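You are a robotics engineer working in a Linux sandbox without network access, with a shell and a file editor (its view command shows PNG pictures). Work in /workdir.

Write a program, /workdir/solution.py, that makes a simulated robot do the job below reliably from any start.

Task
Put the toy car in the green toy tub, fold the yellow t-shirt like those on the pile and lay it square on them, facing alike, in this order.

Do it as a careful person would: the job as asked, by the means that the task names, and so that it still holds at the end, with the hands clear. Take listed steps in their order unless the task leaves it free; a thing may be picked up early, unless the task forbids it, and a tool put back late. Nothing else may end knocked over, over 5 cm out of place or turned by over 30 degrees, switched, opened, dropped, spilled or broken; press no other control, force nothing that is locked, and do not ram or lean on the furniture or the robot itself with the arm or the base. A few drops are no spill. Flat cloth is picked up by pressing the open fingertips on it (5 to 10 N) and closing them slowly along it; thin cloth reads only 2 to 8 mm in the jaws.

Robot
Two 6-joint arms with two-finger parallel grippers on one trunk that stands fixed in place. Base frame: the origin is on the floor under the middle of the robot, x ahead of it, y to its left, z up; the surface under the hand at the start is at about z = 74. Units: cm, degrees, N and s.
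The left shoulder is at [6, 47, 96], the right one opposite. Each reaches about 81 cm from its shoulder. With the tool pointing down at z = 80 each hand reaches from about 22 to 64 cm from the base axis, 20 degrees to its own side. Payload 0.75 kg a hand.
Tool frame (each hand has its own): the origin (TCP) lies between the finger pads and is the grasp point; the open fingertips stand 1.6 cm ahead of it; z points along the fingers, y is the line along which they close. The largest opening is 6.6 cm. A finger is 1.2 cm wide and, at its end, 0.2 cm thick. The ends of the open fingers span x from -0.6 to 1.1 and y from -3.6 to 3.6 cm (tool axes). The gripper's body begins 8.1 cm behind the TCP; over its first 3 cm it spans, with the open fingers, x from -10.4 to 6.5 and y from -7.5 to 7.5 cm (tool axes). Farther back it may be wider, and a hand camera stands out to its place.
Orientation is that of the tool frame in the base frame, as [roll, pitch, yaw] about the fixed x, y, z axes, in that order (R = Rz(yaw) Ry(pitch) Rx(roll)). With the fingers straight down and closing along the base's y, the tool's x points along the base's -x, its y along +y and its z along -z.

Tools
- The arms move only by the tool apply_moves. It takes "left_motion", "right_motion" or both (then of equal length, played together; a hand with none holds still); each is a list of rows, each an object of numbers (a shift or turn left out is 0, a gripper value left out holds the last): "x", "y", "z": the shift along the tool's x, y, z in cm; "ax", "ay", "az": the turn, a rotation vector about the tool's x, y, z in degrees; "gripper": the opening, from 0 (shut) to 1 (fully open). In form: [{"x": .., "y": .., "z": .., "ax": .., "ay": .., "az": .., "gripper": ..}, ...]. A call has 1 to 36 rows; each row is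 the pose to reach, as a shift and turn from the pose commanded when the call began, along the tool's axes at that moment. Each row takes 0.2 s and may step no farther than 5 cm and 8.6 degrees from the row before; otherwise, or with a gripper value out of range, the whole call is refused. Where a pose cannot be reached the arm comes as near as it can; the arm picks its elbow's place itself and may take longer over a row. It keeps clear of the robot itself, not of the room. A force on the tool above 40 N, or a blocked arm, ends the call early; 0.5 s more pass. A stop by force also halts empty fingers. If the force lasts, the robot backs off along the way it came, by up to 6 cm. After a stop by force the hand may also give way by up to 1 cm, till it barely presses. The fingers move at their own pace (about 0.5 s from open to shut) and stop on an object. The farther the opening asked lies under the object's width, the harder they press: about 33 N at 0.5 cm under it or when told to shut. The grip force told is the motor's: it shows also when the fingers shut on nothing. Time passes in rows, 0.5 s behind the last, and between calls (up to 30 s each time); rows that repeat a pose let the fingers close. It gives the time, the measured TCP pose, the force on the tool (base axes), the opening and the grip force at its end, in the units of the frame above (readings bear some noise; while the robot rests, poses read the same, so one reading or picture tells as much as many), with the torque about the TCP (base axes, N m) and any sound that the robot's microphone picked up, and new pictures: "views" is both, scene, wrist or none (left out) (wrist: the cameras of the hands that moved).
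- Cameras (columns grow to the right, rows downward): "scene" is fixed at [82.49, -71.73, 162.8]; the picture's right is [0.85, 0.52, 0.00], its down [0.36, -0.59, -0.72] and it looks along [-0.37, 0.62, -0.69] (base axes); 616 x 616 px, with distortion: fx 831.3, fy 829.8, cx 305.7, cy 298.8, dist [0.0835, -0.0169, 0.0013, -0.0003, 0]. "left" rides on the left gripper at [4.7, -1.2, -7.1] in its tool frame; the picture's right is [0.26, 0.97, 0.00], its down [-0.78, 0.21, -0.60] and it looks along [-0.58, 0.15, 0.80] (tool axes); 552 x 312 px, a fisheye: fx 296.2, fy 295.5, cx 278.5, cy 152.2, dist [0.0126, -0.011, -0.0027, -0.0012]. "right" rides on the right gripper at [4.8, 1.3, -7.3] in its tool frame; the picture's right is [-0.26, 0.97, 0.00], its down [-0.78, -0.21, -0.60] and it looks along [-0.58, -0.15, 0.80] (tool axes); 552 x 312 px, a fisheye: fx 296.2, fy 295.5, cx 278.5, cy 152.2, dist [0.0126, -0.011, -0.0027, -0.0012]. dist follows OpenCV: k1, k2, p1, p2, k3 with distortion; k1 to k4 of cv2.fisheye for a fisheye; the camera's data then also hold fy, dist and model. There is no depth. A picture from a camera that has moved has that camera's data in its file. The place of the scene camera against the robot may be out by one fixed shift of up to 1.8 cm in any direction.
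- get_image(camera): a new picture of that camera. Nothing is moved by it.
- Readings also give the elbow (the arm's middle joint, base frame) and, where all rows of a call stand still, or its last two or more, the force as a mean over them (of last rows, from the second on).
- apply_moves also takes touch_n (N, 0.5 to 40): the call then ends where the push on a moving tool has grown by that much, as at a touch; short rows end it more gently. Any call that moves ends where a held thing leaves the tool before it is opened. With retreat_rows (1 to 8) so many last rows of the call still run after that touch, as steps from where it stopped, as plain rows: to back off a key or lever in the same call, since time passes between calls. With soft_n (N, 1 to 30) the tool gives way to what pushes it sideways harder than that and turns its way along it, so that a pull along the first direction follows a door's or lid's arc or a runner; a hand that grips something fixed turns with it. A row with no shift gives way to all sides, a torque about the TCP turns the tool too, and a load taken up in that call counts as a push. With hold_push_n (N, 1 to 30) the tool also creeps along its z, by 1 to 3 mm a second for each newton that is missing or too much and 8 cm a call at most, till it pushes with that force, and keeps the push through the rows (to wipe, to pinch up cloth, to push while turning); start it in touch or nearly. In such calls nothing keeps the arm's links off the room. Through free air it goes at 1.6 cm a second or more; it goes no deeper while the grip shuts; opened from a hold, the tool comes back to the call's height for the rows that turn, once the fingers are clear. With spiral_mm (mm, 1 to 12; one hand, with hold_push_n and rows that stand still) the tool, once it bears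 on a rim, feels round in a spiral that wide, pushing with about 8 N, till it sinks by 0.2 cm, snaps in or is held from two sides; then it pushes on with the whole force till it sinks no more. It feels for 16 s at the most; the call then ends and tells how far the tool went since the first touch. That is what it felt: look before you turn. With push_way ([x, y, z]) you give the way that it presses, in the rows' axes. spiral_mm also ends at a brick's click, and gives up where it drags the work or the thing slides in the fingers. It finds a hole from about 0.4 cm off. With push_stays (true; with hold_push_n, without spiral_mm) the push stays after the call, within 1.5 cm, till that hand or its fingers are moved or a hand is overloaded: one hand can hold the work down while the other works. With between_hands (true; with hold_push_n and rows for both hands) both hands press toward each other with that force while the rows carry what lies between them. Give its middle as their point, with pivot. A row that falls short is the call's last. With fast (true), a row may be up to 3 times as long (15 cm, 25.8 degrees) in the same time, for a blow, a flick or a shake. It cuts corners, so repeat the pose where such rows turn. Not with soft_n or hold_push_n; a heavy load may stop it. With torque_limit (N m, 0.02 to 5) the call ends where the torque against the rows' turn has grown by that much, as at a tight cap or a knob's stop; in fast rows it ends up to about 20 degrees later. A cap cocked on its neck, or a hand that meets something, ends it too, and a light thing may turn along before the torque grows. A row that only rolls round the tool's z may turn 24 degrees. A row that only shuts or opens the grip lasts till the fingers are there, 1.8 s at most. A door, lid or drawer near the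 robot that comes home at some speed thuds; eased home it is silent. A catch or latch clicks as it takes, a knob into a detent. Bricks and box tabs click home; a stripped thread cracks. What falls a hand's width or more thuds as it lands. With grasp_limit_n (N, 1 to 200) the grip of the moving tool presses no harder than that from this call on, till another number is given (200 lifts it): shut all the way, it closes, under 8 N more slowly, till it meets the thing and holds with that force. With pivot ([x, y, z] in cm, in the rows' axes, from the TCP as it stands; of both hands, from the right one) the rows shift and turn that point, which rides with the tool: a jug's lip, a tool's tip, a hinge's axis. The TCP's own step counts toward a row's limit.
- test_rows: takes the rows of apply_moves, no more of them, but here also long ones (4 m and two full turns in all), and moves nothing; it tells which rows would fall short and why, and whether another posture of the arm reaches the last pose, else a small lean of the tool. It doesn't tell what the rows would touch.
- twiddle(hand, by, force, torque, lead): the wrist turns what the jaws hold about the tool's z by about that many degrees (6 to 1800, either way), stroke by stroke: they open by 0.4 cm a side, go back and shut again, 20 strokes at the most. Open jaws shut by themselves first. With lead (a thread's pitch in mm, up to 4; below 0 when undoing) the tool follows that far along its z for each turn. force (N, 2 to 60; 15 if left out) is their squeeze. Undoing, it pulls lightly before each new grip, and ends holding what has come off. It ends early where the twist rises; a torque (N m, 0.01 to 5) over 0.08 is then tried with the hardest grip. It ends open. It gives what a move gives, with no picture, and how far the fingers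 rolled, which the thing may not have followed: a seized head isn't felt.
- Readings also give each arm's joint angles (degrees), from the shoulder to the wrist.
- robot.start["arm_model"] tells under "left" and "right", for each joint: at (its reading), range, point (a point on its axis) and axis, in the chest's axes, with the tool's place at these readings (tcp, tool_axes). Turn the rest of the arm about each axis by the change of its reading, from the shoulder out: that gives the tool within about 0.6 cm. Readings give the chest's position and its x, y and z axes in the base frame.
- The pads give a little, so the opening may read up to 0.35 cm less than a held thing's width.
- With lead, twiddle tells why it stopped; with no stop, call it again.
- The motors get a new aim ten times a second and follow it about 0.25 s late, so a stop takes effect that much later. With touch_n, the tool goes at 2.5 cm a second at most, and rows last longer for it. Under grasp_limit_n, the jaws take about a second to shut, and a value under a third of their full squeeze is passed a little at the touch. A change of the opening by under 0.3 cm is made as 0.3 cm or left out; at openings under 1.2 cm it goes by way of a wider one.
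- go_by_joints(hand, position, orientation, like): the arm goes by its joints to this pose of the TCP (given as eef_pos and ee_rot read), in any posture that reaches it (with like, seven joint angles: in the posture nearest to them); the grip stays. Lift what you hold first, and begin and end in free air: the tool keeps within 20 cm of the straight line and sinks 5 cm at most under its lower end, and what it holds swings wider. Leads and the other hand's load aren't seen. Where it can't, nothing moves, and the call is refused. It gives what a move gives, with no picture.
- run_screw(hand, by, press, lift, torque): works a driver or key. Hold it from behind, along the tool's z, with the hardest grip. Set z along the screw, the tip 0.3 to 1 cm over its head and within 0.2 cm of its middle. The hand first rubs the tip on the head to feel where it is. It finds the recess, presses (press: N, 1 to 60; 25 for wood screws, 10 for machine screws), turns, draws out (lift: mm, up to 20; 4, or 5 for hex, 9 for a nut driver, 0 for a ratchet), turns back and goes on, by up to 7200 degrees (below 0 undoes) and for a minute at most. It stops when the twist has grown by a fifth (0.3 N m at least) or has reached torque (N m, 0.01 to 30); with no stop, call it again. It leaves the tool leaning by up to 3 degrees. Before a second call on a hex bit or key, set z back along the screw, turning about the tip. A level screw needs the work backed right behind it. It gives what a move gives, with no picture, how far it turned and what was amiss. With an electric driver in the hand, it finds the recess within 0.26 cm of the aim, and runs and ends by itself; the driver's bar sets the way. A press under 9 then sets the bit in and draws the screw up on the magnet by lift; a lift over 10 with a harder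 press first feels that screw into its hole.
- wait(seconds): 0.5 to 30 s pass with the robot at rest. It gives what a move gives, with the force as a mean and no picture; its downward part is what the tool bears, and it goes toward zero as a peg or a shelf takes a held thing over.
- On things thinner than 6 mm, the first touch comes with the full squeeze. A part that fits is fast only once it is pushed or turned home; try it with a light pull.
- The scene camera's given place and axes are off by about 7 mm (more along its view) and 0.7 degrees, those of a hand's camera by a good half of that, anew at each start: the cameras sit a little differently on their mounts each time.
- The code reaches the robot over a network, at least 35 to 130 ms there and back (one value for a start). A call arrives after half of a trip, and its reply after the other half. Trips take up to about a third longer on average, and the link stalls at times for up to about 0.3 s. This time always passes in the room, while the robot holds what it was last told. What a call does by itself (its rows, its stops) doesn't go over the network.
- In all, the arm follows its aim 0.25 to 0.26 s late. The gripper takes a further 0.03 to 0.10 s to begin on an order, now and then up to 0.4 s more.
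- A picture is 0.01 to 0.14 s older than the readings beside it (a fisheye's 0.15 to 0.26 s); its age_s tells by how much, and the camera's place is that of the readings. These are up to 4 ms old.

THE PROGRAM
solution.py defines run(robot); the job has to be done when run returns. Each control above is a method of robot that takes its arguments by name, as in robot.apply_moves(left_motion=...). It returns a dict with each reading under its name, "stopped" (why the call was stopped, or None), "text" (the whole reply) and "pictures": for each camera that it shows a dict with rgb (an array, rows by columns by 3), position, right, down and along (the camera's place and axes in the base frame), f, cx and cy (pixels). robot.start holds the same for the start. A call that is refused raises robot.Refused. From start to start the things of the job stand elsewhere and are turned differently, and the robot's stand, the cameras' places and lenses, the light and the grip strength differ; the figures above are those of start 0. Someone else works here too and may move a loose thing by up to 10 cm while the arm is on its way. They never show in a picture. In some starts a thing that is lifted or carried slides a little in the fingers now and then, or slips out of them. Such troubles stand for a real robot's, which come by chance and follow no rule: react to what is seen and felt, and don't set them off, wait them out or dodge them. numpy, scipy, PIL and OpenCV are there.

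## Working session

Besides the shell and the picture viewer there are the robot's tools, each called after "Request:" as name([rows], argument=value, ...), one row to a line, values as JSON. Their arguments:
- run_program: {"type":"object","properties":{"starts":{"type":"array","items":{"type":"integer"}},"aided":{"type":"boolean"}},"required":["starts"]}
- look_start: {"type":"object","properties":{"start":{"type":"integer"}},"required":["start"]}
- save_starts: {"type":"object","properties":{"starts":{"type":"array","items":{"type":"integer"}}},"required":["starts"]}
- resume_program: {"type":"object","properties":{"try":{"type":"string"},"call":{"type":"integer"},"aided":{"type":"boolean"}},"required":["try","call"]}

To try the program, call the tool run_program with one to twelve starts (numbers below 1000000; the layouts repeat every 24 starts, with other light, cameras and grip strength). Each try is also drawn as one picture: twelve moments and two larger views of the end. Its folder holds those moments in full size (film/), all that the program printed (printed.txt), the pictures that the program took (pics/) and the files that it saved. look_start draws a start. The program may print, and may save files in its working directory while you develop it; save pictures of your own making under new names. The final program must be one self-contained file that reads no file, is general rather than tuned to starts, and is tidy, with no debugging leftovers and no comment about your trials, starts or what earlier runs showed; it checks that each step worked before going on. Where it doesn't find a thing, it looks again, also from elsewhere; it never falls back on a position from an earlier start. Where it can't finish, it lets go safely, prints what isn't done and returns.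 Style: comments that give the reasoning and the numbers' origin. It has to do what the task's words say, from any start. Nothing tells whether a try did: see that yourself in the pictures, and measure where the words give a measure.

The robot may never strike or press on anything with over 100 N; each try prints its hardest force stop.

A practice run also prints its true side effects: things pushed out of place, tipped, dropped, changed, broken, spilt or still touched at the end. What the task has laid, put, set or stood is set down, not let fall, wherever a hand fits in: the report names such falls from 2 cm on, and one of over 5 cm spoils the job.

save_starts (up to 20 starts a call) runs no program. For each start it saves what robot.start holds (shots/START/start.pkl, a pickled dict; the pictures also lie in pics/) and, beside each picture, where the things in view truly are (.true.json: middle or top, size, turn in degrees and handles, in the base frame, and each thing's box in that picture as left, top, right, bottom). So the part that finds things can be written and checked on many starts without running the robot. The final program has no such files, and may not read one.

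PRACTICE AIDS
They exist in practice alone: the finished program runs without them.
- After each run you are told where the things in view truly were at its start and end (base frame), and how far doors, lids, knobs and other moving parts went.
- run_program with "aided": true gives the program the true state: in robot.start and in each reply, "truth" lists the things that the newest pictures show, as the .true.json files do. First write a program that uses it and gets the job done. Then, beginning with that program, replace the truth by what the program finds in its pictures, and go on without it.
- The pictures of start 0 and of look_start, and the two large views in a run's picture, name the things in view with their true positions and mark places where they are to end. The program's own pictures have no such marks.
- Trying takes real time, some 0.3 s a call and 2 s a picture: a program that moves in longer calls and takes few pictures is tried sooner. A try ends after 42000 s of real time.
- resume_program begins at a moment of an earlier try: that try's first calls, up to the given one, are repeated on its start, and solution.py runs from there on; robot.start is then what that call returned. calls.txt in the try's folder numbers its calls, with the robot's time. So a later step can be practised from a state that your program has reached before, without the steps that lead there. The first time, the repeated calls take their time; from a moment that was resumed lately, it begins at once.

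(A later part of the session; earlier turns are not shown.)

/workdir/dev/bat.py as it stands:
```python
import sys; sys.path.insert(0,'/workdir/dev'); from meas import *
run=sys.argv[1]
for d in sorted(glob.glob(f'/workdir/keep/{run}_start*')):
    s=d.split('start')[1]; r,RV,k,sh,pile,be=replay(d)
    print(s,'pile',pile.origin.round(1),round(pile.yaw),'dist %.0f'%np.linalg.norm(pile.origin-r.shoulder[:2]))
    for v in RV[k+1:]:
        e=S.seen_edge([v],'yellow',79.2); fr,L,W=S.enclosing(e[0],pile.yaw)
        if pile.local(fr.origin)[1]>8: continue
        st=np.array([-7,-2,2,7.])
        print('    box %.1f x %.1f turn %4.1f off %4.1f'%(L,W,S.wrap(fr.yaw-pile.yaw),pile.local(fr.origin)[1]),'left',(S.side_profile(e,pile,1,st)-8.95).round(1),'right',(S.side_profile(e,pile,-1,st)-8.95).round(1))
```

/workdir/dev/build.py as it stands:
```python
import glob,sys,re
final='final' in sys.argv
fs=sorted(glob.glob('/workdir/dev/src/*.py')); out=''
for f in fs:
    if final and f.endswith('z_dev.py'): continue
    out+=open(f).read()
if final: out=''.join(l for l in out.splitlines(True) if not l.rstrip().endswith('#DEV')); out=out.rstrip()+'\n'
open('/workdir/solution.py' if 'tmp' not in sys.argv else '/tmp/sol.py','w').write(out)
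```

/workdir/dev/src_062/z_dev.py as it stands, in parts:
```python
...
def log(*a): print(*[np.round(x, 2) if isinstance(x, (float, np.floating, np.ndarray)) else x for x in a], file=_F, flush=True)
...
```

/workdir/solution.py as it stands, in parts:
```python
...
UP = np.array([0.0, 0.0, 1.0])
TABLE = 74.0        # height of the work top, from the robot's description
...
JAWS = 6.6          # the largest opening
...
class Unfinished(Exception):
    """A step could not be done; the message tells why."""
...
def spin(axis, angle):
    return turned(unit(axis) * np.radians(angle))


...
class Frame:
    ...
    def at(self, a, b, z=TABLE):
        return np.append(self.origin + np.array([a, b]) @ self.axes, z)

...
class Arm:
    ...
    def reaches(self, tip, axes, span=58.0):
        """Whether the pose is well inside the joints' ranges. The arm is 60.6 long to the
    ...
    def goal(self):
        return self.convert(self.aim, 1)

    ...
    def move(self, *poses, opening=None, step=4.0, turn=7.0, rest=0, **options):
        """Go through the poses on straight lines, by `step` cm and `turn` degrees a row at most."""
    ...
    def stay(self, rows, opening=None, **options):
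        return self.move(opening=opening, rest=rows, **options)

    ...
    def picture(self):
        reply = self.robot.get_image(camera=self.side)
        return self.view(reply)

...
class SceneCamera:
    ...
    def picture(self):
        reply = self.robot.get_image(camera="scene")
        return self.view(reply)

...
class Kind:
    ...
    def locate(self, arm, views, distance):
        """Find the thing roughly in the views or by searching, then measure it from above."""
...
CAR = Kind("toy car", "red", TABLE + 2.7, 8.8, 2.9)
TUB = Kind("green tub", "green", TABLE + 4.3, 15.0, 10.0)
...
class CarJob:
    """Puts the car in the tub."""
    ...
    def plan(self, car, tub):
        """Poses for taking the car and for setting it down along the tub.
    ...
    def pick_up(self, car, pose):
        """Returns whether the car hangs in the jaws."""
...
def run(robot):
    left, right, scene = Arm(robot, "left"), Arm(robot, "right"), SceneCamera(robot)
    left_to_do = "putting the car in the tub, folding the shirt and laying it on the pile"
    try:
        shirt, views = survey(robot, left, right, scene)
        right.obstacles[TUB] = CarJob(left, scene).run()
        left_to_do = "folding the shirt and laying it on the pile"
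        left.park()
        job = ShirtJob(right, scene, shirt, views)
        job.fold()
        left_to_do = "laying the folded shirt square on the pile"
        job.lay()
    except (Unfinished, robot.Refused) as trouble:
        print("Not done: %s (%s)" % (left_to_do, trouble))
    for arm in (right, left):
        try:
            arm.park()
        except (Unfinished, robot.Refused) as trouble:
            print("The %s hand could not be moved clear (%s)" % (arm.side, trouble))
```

```bash
cd /workdir && python3 - <<'E'
p='dev/src/z_dev.py'; s=open(p).read()
s+='''
def dev_tip_car(arm, scene, way):
    job = CarJob(arm, scene); b = scene.picture(); tub, view = TUB.locate(arm, [b], 30); car, seen = CAR.locate(arm, [view, b], 22)
    pick, place = job.plan(car, tub)
    if not job.pick_up(car, 1.0, pick): return
    opts = [(r, car.at(0, 0, TABLE + h), spin(car.ahead, s * r) @ pick[1]) for r, h in ((75, 5.2), (66, 3.5), (58, 2.8)) for s in (way, -way)]
    o = next((o for o in opts if arm.reaches(*o[1:])), None); log('TIP', o and o[0])
    if o: arm.move((o[1] + 5 * UP, o[2]), o[1:], step=1.5)
    else: arm.move(pick, step=1)
    arm.stay(4, opening=JAWS); t, ax = arm.goal(); arm.move((t - 5 * ax[:, 2] + UP, ax), (t - 5 * ax[:, 2] + 8 * UP, ax), step=1.5)
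'''
open(p,'w').write(s)
E
python3 dev/build.py && python3 - <<'E'
s=open('/workdir/solution.py').read()
s=s.replace("        right.obstacles[TUB] = CarJob(left, scene).run()\n","        dev_tip_car(left, scene, 1)\n        right.obstacles[TUB] = CarJob(left, scene).run()\n        raise Unfinished('car test only')\n")
open('/workdir/solution.py','w').write(s)
E
python3 dev/bat.py 062; python3 dev/bat.py 061
```

```text
244 pile [ 49.5 -59.1] -5 dist 45
    box 21.4 x 18.6 turn  0.5 off  0.8 left [1.  1.  1.1 1. ] right [-0.7 -1.1 -0.8 -1.1]
    box 22.0 x 18.4 turn -2.5 off  0.1 left [ 0.6  0.3  0.2 -0. ] right [-0.3 -0.1  0.2  0.1]
245 pile [ 50.6 -63.1] 19 dist 47
    box 21.6 x 18.1 turn -3.0 off  0.8 left [0.1 0.2 0.5 0.6] right [-1.5 -1.3 -0.8 -0.5]
    box 22.0 x 18.3 turn -3.5 off  0.0 left [-0.4 -0.5 -0.1 -0.2] right [-0.9 -0.6 -0.   0.5]
247 pile [ 57.1 -56.3] 5 dist 52
    box 21.4 x 18.7 turn -4.0 off -0.1 left [ 0.5  0.3  0.1 -0.1] right [-0.4  0.3  0.6 -0.3]
    box 21.6 x 18.2 turn -4.5 off -0.4 left [ 0.2 -0.  -0.4 -0.8] right [-0.3  0.4  0.7  0.1]
249 pile [ 43.1 -59.9] -12 dist 39
    box 21.3 x 17.5 turn -2.0 off  1.0 left [0.7 0.6 0.6 0.6] right [-1.7 -1.6 -1.2 -2.5]
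    box 21.4 x 17.2 turn -6.0 off -0.3 left [ 0.2 -0.4 -1.1 -1.3] right [-0.9 -0.3 -0.1 -1.8]
251 pile [ 47.9 -73.7] 28 dist 50
    box 21.2 x 18.1 turn  2.0 off -1.3 left [-2.7 -2.1 -1.5 -1. ] right [-8.1 -9.8 -8.9  1.2]
253 pile [ 41.1 -63.7] 16 dist 39
    box 21.6 x 18.9 turn -3.0 off  0.3 left [-0.2  0.   0.3  0.4] right [-0.8  0.   0.1  0.1]
    box 21.7 x 18.9 turn -3.5 off -0.1 left [-0.4 -0.4 -0.1  0. ] right [-0.5  0.3  0.4  0.8]
254 pile [ 49.8 -62.2] 13 dist 46
    box 21.2 x 18.7 turn  6.5 off  2.1 left [1.3 2.3 2.8 2.8] right [-0.9 -1.6 -2.  -2.8]
    box 21.2 x 18.6 turn  6.5 off  2.0 left [1.3 2.2 2.7 2.9] right [-0.9 -1.5 -1.9 -2.4]
    box 21.6 x 18.7 turn  7.5 off  1.7 left [1.1 1.9 2.5 2.7] right [-0.9 -1.3 -1.4 -2.3]
    box 22.1 x 19.1 turn  2.5 off  1.6 left [0.9 1.6 2.2 2.3] right [-0.8 -1.1 -1.1 -2.1]
    box 22.7 x 19.5 turn  5.5 off  1.4 left [0.9 1.6 2.3 1.7] right [-0.8 -0.7 -0.7 -1.9]
258 pile [ 41.9 -60.1] 14 dist 38
    box 21.8 x 18.4 turn -5.5 off  1.0 left [0.9 1.  1.  0.7] right [-2.4 -1.3 -0.6 -1.3]
    box 21.7 x 18.3 turn -6.5 off  0.6 left [0.4 0.4 0.3 0.1] right [-2.  -1.  -0.2 -0.3]
259 pile [ 44.5 -66.9] -13 dist 43
    box 22.8 x 19.4 turn  3.0 off -0.2 left [-0.4  0.2  0.6  0.8] right [0.9 1.  0.  0.2]
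    box 22.5 x 19.2 turn  0.5 off -0.7 left [-0.5 -0.3 -0.1 -0. ] right [0.9 1.2 0.5 1. ]
260 pile [ 49.1 -54.1] 4 dist 44
    box 21.4 x 18.7 turn -1.5 off  0.5 left [0.4 0.5 0.7 0.6] right [-1.9 -0.8 -0.1 -0.7]
    box 21.8 x 18.1 turn -2.5 off  0.2 left [ 0.   0.   0.1 -0.1] right [-1.1 -0.5 -0.1  0.1]
261 pile [ 41.4 -54.7] 19 dist 36
    box 21.5 x 18.5 turn -3.0 off -0.1 left [-0.2 -0.2 -0.1 -0.2] right [-0.7  0.1  0.5 -0.3]
    box 21.9 x 18.2 turn -4.0 off -0.7 left [-0.5 -0.5 -0.7 -1. ] right [-0.6  0.5  0.9  0.3]
218 pile [ 36.3 -68.1] -6 dist 37
    box 21.4 x 18.1 turn -3.0 off  0.4 left [0.1 0.1 0.2 0.2] right [-0.9 -0.4 -0.4 -1.2]
    box 21.5 x 18.3 turn -4.5 off -0.0 left [-0.1 -0.1 -0.2 -0.3] right [-0.6  0.1  0.4 -0.4]
220 pile [ 49.5 -59.4] -6 dist 45
    box 20.9 x 19.4 turn -1.0 off -0.3 left [-0.4 -0.2  0.1  0.3] right [-0.8  0.   1.  -0.5]
    box 21.0 x 19.0 turn -2.0 off -0.4 left [-0.5 -0.6 -0.3 -0.1] right [-0.7  0.2  1.  -0.1]
224 pile [ 36.4 -62.4] 1 dist 34
    box 20.9 x 19.3 turn -1.5 off -0.3 left [-0.5 -0.2  0.   0.2] right [-0.3  0.4  1.  -0. ]
    box 21.3 x 18.6 turn -1.0 off -0.8 left [-0.7 -0.7 -0.6 -0.6] right [-0.2  0.7  1.1  0.3]
225 pile [ 43.1 -59.8] -12 dist 39
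    box 22.1 x 17.9 turn  4.0 off  1.3 left [0.8 1.1 1.4 1.4] right [-0.8 -1.4 -1.4 -3. ]
    box 22.5 x 18.5 turn  3.0 off  0.6 left [0.4 0.7 1.  1. ] right [-0.7 -0.7 -0.5 -2.4]
227 pile [ 47.3 -73.7] 27 dist 49
    box 20.9 x 19.8 turn  2.5 off  0.7 left [0.3 1.1 1.6 1.7] right [-0.8  0.1  0.1 -1.6]
    box 21.0 x 20.1 turn  1.5 off  0.6 left [0.2 1.  1.6 1.8] right [-0.7  0.3  0.5 -1.2]
228 pile [ 39.9 -51.3] -20 dist 34
    box 21.8 x 18.4 turn  3.5 off  0.5 left [-0.3  0.3  0.6  1.1] right [-0.5 -0.6 -0.4 -1.1]
    box 22.0 x 18.5 turn  2.5 off  0.1 left [-0.5 -0.1  0.2  0.7] right [-0.3 -0.3  0.  -0.3]
229 pile [ 41.1 -63.4] 15 dist 39
    box 21.4 x 21.5 turn -4.0 off -0.1 left [-0.   0.6  1.   1.2] right [-0.6  1.   1.9  0. ]
231 pile [ 42.8 -59.6] 4 dist 39
    box 21.8 x 18.1 turn  0.0 off  1.3 left [1.3 1.3 1.4 1.3] right [-1.8 -1.3 -1.3 -1.5]
    box 22.2 x 18.3 turn -2.5 off  0.6 left [1.1 0.7 0.6 0.4] right [-1.3 -0.5 -0.3 -0.6]
232 pile [ 41.6 -63.5] -4 dist 39
    box 22.0 x 18.0 turn  0.0 off  0.3 left [-0.3  0.1  0.2  0.3] right [-1.  -0.6 -0.3 -0.7]
    box 22.4 x 17.6 turn -1.0 off -0.0 left [-0.5 -0.3 -0.3 -0.3] right [-0.8 -0.4 -0.3 -0. ]
234 pile [ 42.1 -60.5] 15 dist 39
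    box 21.1 x 19.9 turn -2.0 off  0.5 left [1.2 1.6 0.8 0.6] right [ 0.1  0.3  0.5 -0. ]
    box 21.7 x 20.2 turn -4.5 off -0.0 left [ 1.1  1.3  0.3 -0.1] right [0.5 1.  1.2 0.5]
236 pile [ 49.1 -54.3] 3 dist 44
    box 22.0 x 18.8 turn  0.0 off  0.7 left [0.8 0.9 0.9 1.1] right [-2.9 -1.6 -0.4 -0.7]
    box 22.1 x 18.7 turn -1.5 off  0.1 left [0.5 0.3 0.1 0.2] right [-2.2 -0.8  0.3  0.3]
238 pile [ 49.1 -69.7] 14 dist 49
    box 21.3 x 19.3 turn  0.5 off -0.1 left [-0.  -0.   0.4  0.7] right [-0.3  0.1  0.4  0.6]
    box 21.6 x 19.2 turn -1.0 off -0.4 left [-0.2 -0.2 -0.1  0.1] right [-0.1  0.6  0.9  0.7]
```

Request:
run_program(starts=[0,3,6,8,13,17], aided=true)

```text
start 0: the program ran to its end; ended at 124 s after 70 calls; force stops 0; side effects: none; picture: runs/065_start0/film.png
truly, at the start (base frame, cm): toy car middle [36.4, 4.7, 76.2], turned 9.0 degrees; toy tub top [56.8, 14.3, 74.4], turned -116.0 degrees; yellow t-shirt middle [53.1, -23.9, 74.2], its own corners (two of the hem, then the upper outer ends) [[32.2, -43.3, 74.2], [28.1, -10.2, 74.2], [61.4, 2.5, 74.3], [67.6, -47.6, 74.3]], the middle of its top edge [73.2, -21.5, 74.2], 100% lying open; green toy tub middle [56.8, 14.3, 76.2], turned -116.0 degrees
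truly, at the end (base frame, cm): toy car middle [56.0, 12.3, 76.4], turned 61.0 degrees; toy tub top [57.0, 14.4, 74.4], turned -116.0 degrees; yellow t-shirt middle [53.1, -23.9, 74.2], its own corners (two of the hem, then the upper outer ends) [[32.2, -43.3, 74.2], [28.1, -10.2, 74.2], [61.4, 2.5, 74.3], [67.6, -47.6, 74.3]], the middle of its top edge [73.2, -21.5, 74.2], 100% lying open; folded blue t-shirt middle [47.9, -66.8, 77.1], turned -109.0 degrees; green toy tub middle [57.0, 14.4, 76.2], turned -116.0 degrees; folded red t-shirt middle [48.8, -66.6, 75.0], turned -111.0 degrees
Not done: putting the car in the tub, folding the shirt and laying it on the pile (car test only)

start 3: the program ran to its end; ended at 80 s after 50 calls; force stops 0; side effects: te car on the floor; te car was dropped, not set down; picture: runs/065_start3/film.png
truly, at the start (base frame, cm): toy car middle [22.9, -3.1, 76.2], turned -28.0 degrees; toy tub top [43.2, 8.4, 74.4], turned -88.0 degrees; yellow t-shirt middle [48.1, -23.9, 74.2], its own corners (two of the hem, then the upper outer ends) [[27.2, -43.3, 74.2], [23.1, -10.2, 74.2], [56.4, 2.5, 74.3], [62.6, -47.6, 74.3]], the middle of its top edge [68.2, -21.5, 74.2], 100% lying open; green toy tub middle [43.2, 8.4, 76.2], turned -88.0 degrees; folded blue t-shirt middle [44.7, -66.3, 77.1], turned -72.0 degrees; folded red t-shirt middle [45.7, -65.2, 75.0], turned -75.0 degrees
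truly, at the end (base frame, cm): toy tub top [43.2, 8.4, 74.4], turned -88.0 degrees; yellow t-shirt middle [48.1, -23.9, 74.2], its own corners (two of the hem, then the upper outer ends) [[27.2, -43.3, 74.2], [23.1, -10.2, 74.2], [56.4, 2.5, 74.3], [62.6, -47.6, 74.3]], the middle of its top edge [68.2, -21.5, 74.2], 100% lying open; folded blue t-shirt middle [44.7, -66.3, 77.1], turned -72.0 degrees; folded red t-shirt middle [45.7, -65.2, 75.0], turned -75.0 degrees; green toy tub middle [43.2, 8.4, 76.2], turned -88.0 degrees
truly, parts that move: brown mailer right inner wall turns from 90 (shut) to 0 (open) degrees: 0 at the start, 0 to 0 on the way, 0 at the end; brown mailer right wall top turns from 90 (shut) to 0 (open) degrees: 0 at the start, 0 to 0 on the way, 0 at the end; brown mailer right outer wall turns from 90 (shut) to 0 (open) degrees: -0 at the start, -0 to -0 on the way, -0 at the end; brown mailer right back ear turns from 90 (shut) to 0 (open) degrees: 0 at the start, 0 to 0 on the way, 0 at the end; brown mailer right front ear turns from 90 (shut) to 0 (open) degrees: -0 at the start, -0 to -0 on the way, -0 at the end; brown mailer right lid wing turns from 90 (shut) to 0 (open) degrees: 0 at the start, 0 to 0 on the way, 0 at the end; brown mailer back wall turns from 90 (shut) to 0 (open) degrees: -0 at the start, -0 to -0 on the way, -0 at the end; brown mailer lid turns from 90 (shut) to 0 (open) degrees: -0 at the start, -0 to -0 on the way, -0 at the end
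Not done: putting the car in the tub, folding the shirt and laying it on the pile (the toy car was not found)

start 6: the program ran to its end; ended at 81 s after 46 calls; force stops 0; side effects: none; picture: runs/065_start6/film.png
truly, at the start (base frame, cm): toy car middle [37.2, 13.2, 76.2], turned 60.0 degrees; toy tub top [49.0, -1.8, 74.4], turned -93.0 degrees; yellow t-shirt middle [58.8, -28.1, 74.2], its own corners (two of the hem, then the upper outer ends) [[37.8, -47.4, 74.2], [33.8, -14.4, 74.2], [67.2, -1.7, 74.3], [73.2, -51.8, 74.3]], the middle of its top edge [78.9, -25.7, 74.2], 100% lying open; green toy tub middle [49.0, -1.8, 76.2], turned -93.0 degrees
truly, at the end (base frame, cm): toy car middle [49.0, -1.6, 76.6], turned 88.0 degrees; toy tub top [49.0, -1.8, 74.4], turned -93.0 degrees; yellow t-shirt middle [58.8, -28.1, 74.2], its own corners (two of the hem, then the upper outer ends) [[37.8, -47.4, 74.2], [33.8, -14.4, 74.2], [67.2, -1.7, 74.3], [73.2, -51.8, 74.3]], the middle of its top edge [78.9, -25.7, 74.2], 100% lying open; folded blue t-shirt middle [51.7, -72.1, 77.1], turned -83.0 degrees
Not done: putting the car in the tub, folding the shirt and laying it on the pile (car test only)

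start 8: the program ran to its end; ended at 76 s after 50 calls; force stops 0; side effects: te car on the floor; te car was dropped, not set down; picture: runs/065_start8/film.png
truly, at the start (base frame, cm): toy car middle [29.4, 6.4, 76.2], turned -46.0 degrees; toy tub top [48.9, 13.0, 74.4], turned -103.0 degrees; yellow t-shirt middle [48.1, -23.9, 74.2], its own corners (two of the hem, then the upper outer ends) [[27.2, -43.3, 74.2], [23.1, -10.2, 74.2], [56.4, 2.5, 74.3], [62.6, -47.5, 74.3]], the middle of its top edge [68.2, -21.4, 74.2], 100% lying open; green toy tub middle [48.9, 13.0, 76.2], turned -103.0 degrees
truly, at the end (base frame, cm): toy car middle [-4.3, 44.7, 2.2], turned -41.0 degrees; toy tub top [48.9, 13.0, 74.4], turned -103.0 degrees; yellow t-shirt middle [48.1, -23.9, 74.2], its own corners (two of the hem, then the upper outer ends) [[27.2, -43.3, 74.2], [23.1, -10.2, 74.2], [56.4, 2.5, 74.3], [62.6, -47.5, 74.3]], the middle of its top edge [68.2, -21.4, 74.2], 100% lying open; folded blue t-shirt middle [37.1, -62.3, 77.1], turned -90.0 degrees; folded red t-shirt middle [38.1, -62.0, 75.0], turned -92.0 degrees; green toy tub middle [48.9, 13.0, 76.2], turned -103.0 degrees
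truly, parts that move: brown mailer right inner wall turns from 90 (shut) to 0 (open) degrees: 0 at the start, 0 to 0 on the way, 0 at the end; brown mailer right outer wall turns from 90 (shut) to 0 (open) degrees: -0 at the start, -0 to -0 on the way, -0 at the end; brown mailer right wall top turns from 90 (shut) to 0 (open) degrees: 0 at the start, 0 to 0 on the way, 0 at the end; brown mailer right back ear turns from 90 (shut) to 0 (open) degrees: 0 at the start, 0 to 0 on the way, 0 at the end; brown mailer right front ear turns from 90 (shut) to 0 (open) degrees: -0 at the start, -0 to -0 on the way, -0 at the end; brown mailer right lid wing turns from 90 (shut) to 0 (open) degrees: 0 at the start, 0 to 0 on the way, 0 at the end; brown mailer back wall turns from 90 (shut) to 0 (open) degrees: -0 at the start, -0 to -0 on the way, -0 at the end; brown mailer front wall turns from 90 (shut) to 0 (open) degrees: -0 at the start, -0 to -0 on the way, -0 at the end
Not done: putting the car in the tub, folding the shirt and laying it on the pile (the toy car was not found)

start 13: the program ran to its end; ended at 233 s after 119 calls; force stops 0; side effects: none; picture: runs/065_start13/film.png
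truly, at the start (base frame, cm): toy car middle [36.4, 13.4, 76.2], turned 7.0 degrees; toy tub top [49.7, 11.8, 74.4], turned -99.0 degrees; yellow t-shirt middle [48.1, -23.9, 74.2], its own corners (two of the hem, then the upper outer ends) [[27.2, -43.3, 74.2], [23.1, -10.2, 74.2], [56.4, 2.5, 74.3], [62.6, -47.5, 74.3]], the middle of its top edge [68.2, -21.4, 74.2], 100% lying open; green toy tub middle [49.7, 11.8, 76.2], turned -99.0 degrees
truly, at the end (base frame, cm): toy car middle [40.8, 6.5, 76.2], turned 81.0 degrees; toy tub top [48.6, 9.9, 74.4], turned -99.0 degrees; yellow t-shirt middle [48.1, -23.9, 74.2], its own corners (two of the hem, then the upper outer ends) [[27.2, -43.3, 74.2], [23.1, -10.2, 74.2], [56.4, 2.6, 74.2], [62.6, -47.6, 74.3]], the middle of its top edge [68.2, -21.4, 74.2], 100% lying open; folded blue t-shirt middle [41.8, -63.9, 77.1], turned -75.0 degrees; folded red t-shirt middle [42.8, -62.7, 75.0], turned -78.0 degrees; green toy tub middle [48.6, 9.9, 76.2], turned -99.0 degrees
Not done: putting the car in the tub, folding the shirt and laying it on the pile (the car could not be put in the tub)

start 17: the program ran to its end; ended at 104 s after 61 calls; force stops 0; side effects: none; picture: runs/065_start17/film.png
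truly, at the start (base frame, cm): toy car middle [36.5, 15.7, 76.2], turned 119.0 degrees; toy tub top [49.0, 10.8, 74.4], turned -87.0 degrees; yellow t-shirt middle [55.7, -24.0, 74.2], its own corners (two of the hem, then the upper outer ends) [[36.0, -44.6, 74.2], [29.9, -11.9, 74.2], [62.3, 2.9, 74.3], [71.7, -46.7, 74.3]], the middle of its top edge [75.6, -20.2, 74.2], 100% lying open; green toy tub middle [49.0, 10.8, 76.2], turned -87.0 degrees
truly, at the end (base frame, cm): toy car middle [53.2, 13.0, 76.4], turned -87.0 degrees; toy tub top [53.7, 13.1, 74.4], turned -88.0 degrees; yellow t-shirt middle [55.7, -24.0, 74.2], its own corners (two of the hem, then the upper outer ends) [[36.0, -44.6, 74.2], [29.9, -11.9, 74.2], [62.3, 2.9, 74.3], [71.7, -46.7, 74.3]], the middle of its top edge [75.6, -20.2, 74.2], 100% lying open; folded blue t-shirt middle [52.7, -63.4, 77.1], turned -83.0 degrees; green toy tub middle [53.7, 13.1, 76.2], turned -88.0 degrees; folded red t-shirt middle [53.9, -62.5, 75.0], turned -86.0 degrees
Not done: putting the car in the tub, folding the shirt and laying it on the pile (car test only)
```

```bash
cd /workdir && for s in 0 17 6; do echo == $s; sed -n '/TIP/,$p' runs/065_start$s/log.txt | grep -v "look<\|green toy" | cut -c1-170; done
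```

```text
== 0
TIP 75
25 dev_tip_car<run l 40.3 [37.   4.4 79. ] err [-0.3 -0.2  0.4] F [-3.9, 3.0, 5.5] op 2.54 33.1  
26 dev_tip_car<run l 41.9 [37.   4.4 79. ] err [-0.2 -0.2  0.4] F [-2.0, 1.4, 4.3] op 6.56 0.3  
27 dev_tip_car<run l 44.3 [36.   9.1 88.3] err [-0.  -0.3 -0.1] F [5.2, -3.4, -8.1] op 6.56 0.3  
TUB [56.86 14.85] 64.36
CAR [47.39  3.56] 160.97
  TRUTH toy car {'centre': [48.0, 2.6, 76.0], 'size': [8.8, 4.3, 4.3], 'yaw': 161.0, 'tilt': 111}
PLAN cost 46
redness 0.6
35 hover<pick_up l 59.5 [48.   3.8 80.1] err [ 0.1 -0.3  0.5] F [2.1, -2.0, 3.9] op 6.53 0.0  
redness 0.47
37 descend<pick_up l 62.6 [47.9  4.1 74.1] err [ 0.2 -0.4  0.4] F [0.8, -0.7, 2.7] op 6.53 0.1  
38 descend<pick_up l 63.5 [48.   4.1 73.6] err [ 0.1 -0.3  0.4] F [-0.2, 1.6, 2.9] op 6.53 0.1  
39 pick_up<run l 65.1 [48.   4.1 73.6] err [ 0.2 -0.3  0.3] F [0.2, -1.2, 3.1] op 4.02 33.3  
40 pick_up<run l 66.5 [48.   4.1 73.6] err [ 0.2 -0.3  0.3] F [0.2, -1.2, 1.8] op 6.59 0.1  
41 withdraw<pick_up l 68.1 [48.   4.  83.8] err [-0.4  0.3 -1.7] F [-0.4, 0.4, -4.7] op 6.59 0.1  
TUB [56.78 14.85] 64.29
CAR [47.47  3.57] 160.35
  TRUTH toy car {'centre': [48.1, 2.7, 76.0], 'size': [8.8, 4.3, 4.3], 'yaw': 162.0, 'tilt': 111}
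PLAN cost 44
redness 0.61
47 hover<pick_up l 82.7 [47.6  4.2 80.1] err [ 0.4 -0.2  0.9] F [2.3, -1.8, 4.0] op 6.59 0.1  
redness 0.48
49 descend<pick_up l 85.8 [47.4  4.4 74.1] err [ 0.4 -0.2  1. ] F [1.2, -1.4, 3.0] op 6.59 0.0  
50 descend<pick_up l 87.2 [47.5  4.4 73.1] err [0.2 0.  0.7] F [-2.5, 4.5, 5.5] op 6.59 0.0  
51 pick_up<run l 89.0 [47.5  4.4 73.1] err [ 0.3 -0.   0.7] F [-3.0, 5.0, 4.5] op 2.46 33.1  
52 withdraw<pick_up l 90.6 [47.4  4.3 83.7] err [-0.4  0.5 -1.3] F [-0.5, 0.2, -6.9] op 2.46 33.4  
53 hover<deliver l 98.3 [54.7 13.4 83.2] err [-0.3 -0.2  0.3] F [-7.5, 4.1, 0.6] op 2.46 33.3  
54 hover<deliver l 100.5 [56.1 15.1 81.9] err [ 0.  -0.4  0.8] F [2.0, -0.9, 2.1] op 2.46 32.7  
share outside green 0.0
56 descend<deliver l 102.7 [56.9 14.9 74.9] err [-0.9 -0.1  4.3] F [3.8, -2.3, -2.6] op 2.46 33.0 stopped in row 8 (left hand): the force on the tool changed by as much a
57 descend<deliver l 104.0 [56.9 14.9 74.9] err [-0.8 -0.1  3.8] F [14.2, -6.4, -2.0] op 2.46 33.0 stopped in row 4 (left hand): the force on the tool changed by as much 
58 descend<deliver l 105.2 [56.9 14.9 74.9] err [-0.7 -0.2  3.9] F [6.8, -2.1, -0.6] op 2.46 32.7 stopped in row 3 (left hand): the force on the tool changed by as much a
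59 descend<deliver l 106.3 [56.9 14.9 74.9] err [-0.9 -0.1  3.5] F [0.8, -0.2, -2.2] op 2.46 32.8 stopped in row 3 (left hand): the force on the tool changed by as much a
60 descend<deliver l 107.5 [56.9 14.9 74.9] err [-0.7 -0.1  3.2] F [5.7, -2.6, -1.0] op 2.46 33.2 stopped in row 3 (left hand): the force on the tool changed by as much a
61 descend<deliver l 108.9 [56.9 14.9 74.9] err [-0.7 -0.1  2.2] F [9.3, -2.3, -3.0] op 2.46 33.2 stopped in row 4 (left hand): the force on the tool changed by as much a
62 descend<deliver l 110.2 [56.9 14.9 74.9] err [-0.4 -0.2  1.9] F [14.3, -5.5, -3.9] op 2.46 33.1 stopped in row 4 (left hand): the force on the tool changed by as much 
63 descend<deliver l 111.5 [56.9 14.9 74.9] err [-0.4 -0.2  1.5] F [10.5, -4.0, -2.6] op 2.46 33.2 stopped in row 4 (left hand): the force on the tool changed by as much 
64 deliver<run l 113.4 [56.5 14.7 76.4] err [ 0.1 -0.  -0. ] F [2.0, -1.2, -1.1] op 3.75 0.0  
65 withdraw<deliver l 114.8 [56.6 14.7 84.1] err [-0.4  0.2 -0.9] F [-0.2, 0.8, -5.9] op 3.75 0.1  
TUB [56.74 14.79] 64.44
NOT DONE car test only
69 park<run r 121.0 [ 31.9 -37.1  98.1] err [-0.   0.2  0. ] F [5.4, 2.9, 1.9] op 6.59 0.1  
70 park<run l 123.6 [32.  37.2 97.1] err [0.1 0.2 0.3] F [7.0, -2.7, 0.6] op 6.59 0.1  
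== 17
TIP 75
25 dev_tip_car<run l 42.9 [36.7 15.9 79.4] err [-0.1 -0.6  1.6] F [-11.5, 5.6, 14.6] op 2.53 32.9  
26 dev_tip_car<run l 45.4 [36.7 15.9 79.4] err [ 0.3 -1.   3.3] F [-6.7, 3.7, 16.0] op 6.34 0.0  
27 dev_tip_car<run l 47.8 [40.9 18.4 88.6] err [-0.3 -0.4 -0.7] F [15.1, -5.9, -6.5] op 6.56 0.6  
TUB [53.45 13.04] 91.68
CAR [36.85 28.95] 135.0
  TRUTH toy car {'centre': [37.3, 29.3, 76.0], 'size': [8.8, 4.3, 4.3], 'yaw': -46.0, 'tilt': 111}
PLAN cost 8
redness 0.38
45 hover<pick_up l 76.4 [36.7 29.2 81.1] err [ 0.3 -0.1  0.5] F [1.8, 0.5, 3.3] op 6.56 0.0  
redness 0.31
47 descend<pick_up l 79.6 [36.5 29.3 75.1] err [ 0.3 -0.4  0.5] F [1.4, -0.5, 3.8] op 6.56 0.1  
48 descend<pick_up l 80.6 [36.5 29.3 74.6] err [ 0.3 -0.4  0.7] F [1.5, -0.5, 5.8] op 6.56 0.0  
49 pick_up<run l 82.3 [36.5 29.3 74.6] err [ 0.2 -0.5  0.6] F [2.2, -0.9, 3.8] op 3.55 33.4  
50 withdraw<pick_up l 83.9 [36.6 29.3 84.8] err [-0.5 -0.1 -0.5] F [-0.2, 1.0, -5.6] op 3.55 33.0  
51 hover<deliver l 86.6 [53.4 13.2 82.4] err [0.  0.1 0. ] F [-12.7, 8.8, 1.7] op 3.52 31.4  
share outside green 0.0
53 descend<deliver l 90.2 [53.3 13.2 75.4] err [ 0.3 -0.1  0.6] F [2.7, -0.3, 2.6] op 3.52 31.9  
54 descend<deliver l 91.5 [53.3 13.2 74.8] err [ 0.3 -0.1  1.1] F [-3.7, 2.7, 7.1] op 3.52 31.9  
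55 deliver<run l 93.3 [53.3 13.2 74.8] err [ 0.2 -0.   1.1] F [-10.2, 7.9, 0.9] op 4.32 0.0  
56 withdraw<deliver l 94.8 [53.3 13.1 84.7] err [-0.4  0.1 -1.5] F [0.7, -0.5, -5.2] op 4.32 0.0  
TUB [53.44 13.05] 91.91
NOT DONE car test only
60 park<run r 101.6 [ 32.2 -38.   97.8] err [-0.2 -0.1 -0. ] F [-5.9, -2.6, -4.2] op 6.59 0.1  
61 park<run l 104.3 [32.  37.7 97.9] err [-0.1 -0.3  0.4] F [7.3, -3.2, 1.4] op 6.59 0.1  
== 6
TIP None
24 dev_tip_car<run l 39.1 [37.4 13.1 75.8] err [ 0.2 -0.2  0.5] F [-3.5, 2.4, 2.9] op 2.57 32.0  
25 dev_tip_car<run l 40.7 [37.4 13.1 75.8] err [ 0.1 -0.2  0.3] F [-5.3, 3.2, 3.1] op 6.58 0.0  
26 dev_tip_car<run l 43.2 [38.6 15.6 87.7] err [-0.5 -0.2 -0.8] F [-1.0, -0.4, -4.1] op 6.58 0.0  
TUB [48.76 -1.11] 87.8
CAR [37.85 13.52] 62.53
  TRUTH toy car {'centre': [37.8, 13.0, 76.2], 'size': [8.8, 4.3, 4.3], 'yaw': 61.0, 'tilt': 0}
PLAN cost 42
redness 0.93
32 hover<pick_up l 55.4 [37.9 13.1 81.7] err [ 0.1 -0.4  0.4] F [0.7, -1.0, 3.7] op 6.58 0.0  
redness 0.89
34 descend<pick_up l 58.6 [37.9 13.3 75.8] err [-0.1 -0.5  0.4] F [-0.6, -0.1, 4.0] op 6.58 0.1  
35 pick_up<run l 60.4 [37.9 13.3 75.8] err [-0.1 -0.5  0.3] F [-1.8, 0.9, 3.4] op 2.57 33.5  
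36 withdraw<pick_up l 61.9 [37.8 13.5 85.3] err [-0.7 -0.1 -1. ] F [-0.1, -0.1, -5.5] op 2.57 32.3  
37 hover<deliver l 64.1 [48.9 -1.  82.1] err [-0.1  0.1  0. ] F [-12.2, 10.5, 0.8] op 2.57 33.1  
share outside green 0.0
39 descend<deliver l 68.2 [48.9 -1.1 75.2] err [ 0.1 -0.1  0.3] F [-0.6, 0.7, 0.0] op 2.57 32.9 stopped in row 14 (left hand): the force on the tool changed by as much as
40 deliver<run l 69.6 [49.  -1.2 75.6] err [-0.   0.1  0. ] F [-11.2, 8.7, 1.3] op 3.87 0.1  
41 withdraw<deliver l 71.0 [48.3 -0.5 84.4] err [-0.2 -0.1 -1. ] F [12.9, -11.3, -3.0] op 3.87 0.1  
TUB [48.7  -1.05] 86.99
NOT DONE car test only
45 park<run r 77.9 [ 32.1 -38.3  97.7] err [ 0.2 -0.1 -0. ] F [6.9, 2.0, 1.9] op 6.6 0.2  
46 park<run l 80.5 [31.9 37.4 97.7] err [ 0.  -0.2  0.5] F [6.1, -3.6, 0.2] op 6.58 0.0  
```

```bash
cd /workdir && for s in 13; do echo == $s; sed -n '/TIP/,$p' runs/065_start$s/log.txt | grep -v "look<" | cut -c1-150 | head -60; done; for s in 3 8; do echo == $s; sed -n '/TIP/,$p' runs/065_start$s/log.txt | cut -c1-150 | head -9; done
```

```text
== 13
TIP 75
25 dev_tip_car<run l 38.3 [35.8 13.  79.3] err [-0.2 -0.4  0.3] F [-3.9, 2.5, 5.7] op 2.53 32.4  
26 dev_tip_car<run l 39.9 [35.8 13.  79.3] err [-0.1 -0.4  0.3] F [-2.8, 1.3, 5.0] op 6.55 0.2  
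27 dev_tip_car<run l 42.2 [35.1 17.8 88.5] err [ 0.2 -0.5 -0. ] F [6.3, -1.8, -6.5] op 6.55 0.3  
TUB [50.1  11.86] 82.69
  TRUTH green toy tub {'centre': [50.2, 11.6, 76.2], 'size': [15.0, 10.0, 4.5], 'yaw': -97.0, 'tilt': 0}
CAR [42.09  7.25] 83.42
  TRUTH toy car {'centre': [42.0, 7.1, 76.2], 'size': [8.8, 4.3, 4.3], 'yaw': 84.0, 'tilt': 180}
PLAN cost 0
redness 0.95
35 hover<pick_up l 55.8 [42.3  7.3 81. ] err [ 0.1 -0.6  0.4] F [1.1, -1.4, 3.3] op 6.54 0.1  
redness 0.96
37 descend<pick_up l 59.0 [42.2  7.7 75. ] err [-0.  -0.5  0.5] F [0.1, -1.7, 2.6] op 6.54 0.1  
38 descend<pick_up l 60.0 [42.2  7.7 74.5] err [-0.1 -0.4  0.3] F [-3.4, 2.5, 3.3] op 6.54 0.1  
39 pick_up<run l 66.2 [42.2  7.7 74.5] err [ 0.1 -0.4  0.3] F [-1.6, 0.4, 4.4] op 3.51 33.0  
40 pick_up<run l 67.9 [42.2  7.7 74.5] err [ 0.1 -0.4  0.4] F [-4.5, 4.5, 0.1] op 6.6 0.0  
41 withdraw<pick_up l 69.5 [42.2  7.7 84.7] err [-0.5  0.1 -1.5] F [0.4, -0.3, -4.5] op 6.6 0.1  
TUB [49.39 11.91] 80.22
  TRUTH green toy tub {'centre': [49.5, 11.6, 76.2], 'size': [15.0, 10.0, 4.5], 'yaw': -99.0, 'tilt': 0}
CAR [41.8   6.73] 83.66
  TRUTH toy car {'centre': [41.5, 6.5, 76.2], 'size': [8.8, 4.3, 4.3], 'yaw': 84.0, 'tilt': 180}
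PLAN cost 0
redness 1.0
47 hover<pick_up l 81.7 [42.   7.5 81. ] err [ 0.1 -0.5  0.7] F [0.9, -1.5, 3.4] op 6.6 0.0  
redness 0.93
49 descend<pick_up l 85.0 [42.   7.8 75. ] err [-0.  -0.5  0.6] F [-2.0, 1.3, 3.3] op 6.6 0.0  
50 descend<pick_up l 86.1 [41.9  7.8 74.3] err [ 0.  -0.5  0.6] F [1.8, -2.3, 4.0] op 6.6 0.0  
51 pick_up<run l 92.3 [41.9  7.8 74.3] err [ 0.1 -0.4  0.6] F [-4.4, 3.4, 3.1] op 3.48 32.8  
52 pick_up<run l 94.1 [41.9  7.8 74.3] err [ 0.1 -0.4  0.6] F [-5.1, 5.3, 1.4] op 6.57 0.0  
53 withdraw<pick_up l 95.6 [42.   7.8 84.7] err [-0.5  0.2 -1.2] F [-0.3, -0.3, -5.1] op 6.57 0.0  
TUB [49.27 11.87] 78.69
  TRUTH green toy tub {'centre': [49.4, 11.6, 76.2], 'size': [15.0, 10.0, 4.5], 'yaw': -101.0, 'tilt': 0}
CAR [41.53  6.93] 85.24
  TRUTH toy car {'centre': [41.3, 6.7, 76.2], 'size': [8.8, 4.3, 4.3], 'yaw': 85.0, 'tilt': 180}
PLAN cost 0
redness 1.0
59 hover<pick_up l 107.8 [41.7  6.3 81. ] err [ 0.2 -0.5  0.8] F [2.0, -1.2, 2.9] op 6.57 0.0  
redness 0.9
61 descend<pick_up l 111.0 [41.5  6.7 75. ] err [ 0.6 -1.   3.3] F [-3.0, 2.9, -0.2] op 6.58 0.3 stopped in row 12 (left hand): the force on the tool 
62 descend<pick_up l 112.4 [41.5  6.7 75. ] err [ 0.6 -0.9  3.6] F [-9.8, 11.6, 1.5] op 6.57 0.0 stopped in row 5 (left hand): the force on the tool c
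63 descend<pick_up l 114.2 [41.5  6.7 75. ] err [ 0.7 -1.1  3.3] F [-5.9, 6.7, 0.5] op 6.58 0.5 stopped in row 6 (left hand): the force on the tool ch
64 descend<pick_up l 115.7 [41.5  6.7 75. ] err [ 0.7 -1.   3.6] F [-9.2, 11.2, 1.4] op 6.57 0.1 stopped in row 5 (left hand): the force on the tool c
65 descend<pick_up l 117.5 [41.5  6.7 75. ] err [ 0.9 -1.3  3.3] F [3.6, -3.5, 0.1] op 6.57 0.2 stopped in row 6 (left hand): the force on the tool ch
66 descend<pick_up l 119.2 [41.5  6.7 75. ] err [ 0.9 -1.3  3.3] F [-2.9, 3.4, -0.1] op 6.57 0.1 stopped in row 5 (left hand): the force on the tool c
67 descend<pick_up l 120.6 [41.5  6.7 75. ] err [ 0.8 -1.3  3.3] F [-8.7, 9.1, 0.8] op 6.57 0.0 stopped in row 5 (left hand): the force on the tool ch
68 descend<pick_up l 122.3 [41.5  6.7 75. ] err [ 0.9 -1.4  3.2] F [-4.1, 4.6, -0.4] op 6.57 0.1 stopped in row 6 (left hand): the force on the tool c
69 withdraw<pick_up l 123.5 [42.4  5.3 84.6] err [-0.4  0.5 -1.2] F [-0.3, -0.9, -4.6] op 6.57 0.0  
TUB [50.09 10.84] 79.99
  TRUTH green toy tub {'centre': [50.2, 10.7, 76.2], 'size': [15.0, 10.0, 4.5], 'yaw': -100.0, 'tilt': 0}
CAR [41.65  6.92] 82.41
  TRUTH toy car {'centre': [41.3, 6.6, 76.2], 'size': [8.8, 4.3, 4.3], 'yaw': 83.0, 'tilt': 180}
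PLAN cost 0
redness 1.0
75 hover<pick_up l 135.9 [41.8  7.  81. ] err [-0.  -0.4  0.7] F [1.2, -1.4, 2.9] op 6.57 0.1  
redness 0.93
77 descend<pick_up l 139.1 [41.8  7.3 75. ] err [ 0.  -0.5  0.9] F [1.1, -2.1, 3.3] op 6.57 0.0  
78 descend<pick_up l 140.5 [41.8  7.3 74.1] err [ 0.1 -0.5  0.8] F [0.7, -2.3, 3.9] op 6.57 0.1  
79 pick_up<run l 146.6 [41.8  7.3 74.1] err [ 0.2 -0.6  0.7] F [-0.9, -0.2, 4.0] op 3.6 32.9  
80 pick_up<run l 148.0 [41.8  7.3 74.1] err [ 0.1 -0.5  0.7] F [-1.1, -0.1, 2.0] op 6.6 0.0  
81 withdraw<pick_up l 149.6 [41.8  7.3 84.7] err [-0.6  0.3 -1.1] F [-0.8, -0.3, -4.9] op 6.6 0.1  
== 3
TIP 58
25 dev_tip_car<run l 39.8 [22.8 -3.2 77.1] err [-0.2  0.   5.4] F [6.3, -11.6, -1.7] op 2.55 32.9  REACH
26 dev_tip_car<run l 41.7 [22.6 -3.1 82.5] err [-0.  0.  0.] F [0.8, -3.0, 0.5] op 6.55 0.1  REACH
27 dev_tip_car<run l 44.1 [25.3 -1.2 94.2] err [-0.1  0.3 -0.6] F [-0.3, 0.3, -5.6] op 6.55 0.1  
29 look<locate l 50.8 [37.6 11.9 97.3] err [0.1 0.1 0.6] F [-11.2, 12.1, -3.9] op 6.55 0.1  
TUB [43.2   8.87] 92.29
  TRUTH green toy tub {'centre': [43.2, 8.4, 76.2], 'size': [15.0, 10.0, 4.5], 'yaw': -88.0, 'tilt': 0}
31 look<locate l 53.1 [34.1 13.8 88.6] err [0.6 0.1 0.5] F [2.2, -3.2, 3.4] op 6.55 0.0  
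33 look<locate l 55.5 [49.7 16.6 87. ] err [ 0.1  0.1 -0.8] F [7.7, -6.6, -0.6] op 6.55 0.1  
== 8
TIP 75
25 dev_tip_car<run l 38.4 [27.5  7.  77.9] err [-0.3 -0.2  0.4] F [-8.1, 6.3, 5.4] op 2.55 24.0  
26 dev_tip_car<run l 40.0 [27.5  7.  77.9] err [-0.2 -0.3  0.3] F [-7.6, 4.9, 5.0] op 6.54 0.6  
27 dev_tip_car<run l 42.5 [31.1 10.  86.9] err [-0.2 -0.3 -0.5] F [8.5, -6.6, -6.3] op 6.54 0.1  
29 look<locate l 46.2 [42.7 18.3 96.1] err [-0.   0.2 -0.4] F [-2.3, 1.5, -1.9] op 6.54 0.0  
TUB [48.96 13.28] 76.37
  TRUTH green toy tub {'centre': [48.9, 13.0, 76.2], 'size': [15.0, 10.0, 4.5], 'yaw': -103.0, 'tilt': 0}
31 look<locate l 48.5 [34.6 14.1 87.9] err [-0.1  0.   0.5] F [-11.5, 11.7, -1.3] op 6.54 0.1  
33 look<locate l 51.0 [49.8 16.9 86.3] err [-0.1 -0.2 -0.5] F [9.4, -7.5, -0.5] op 6.54 0.0  
```

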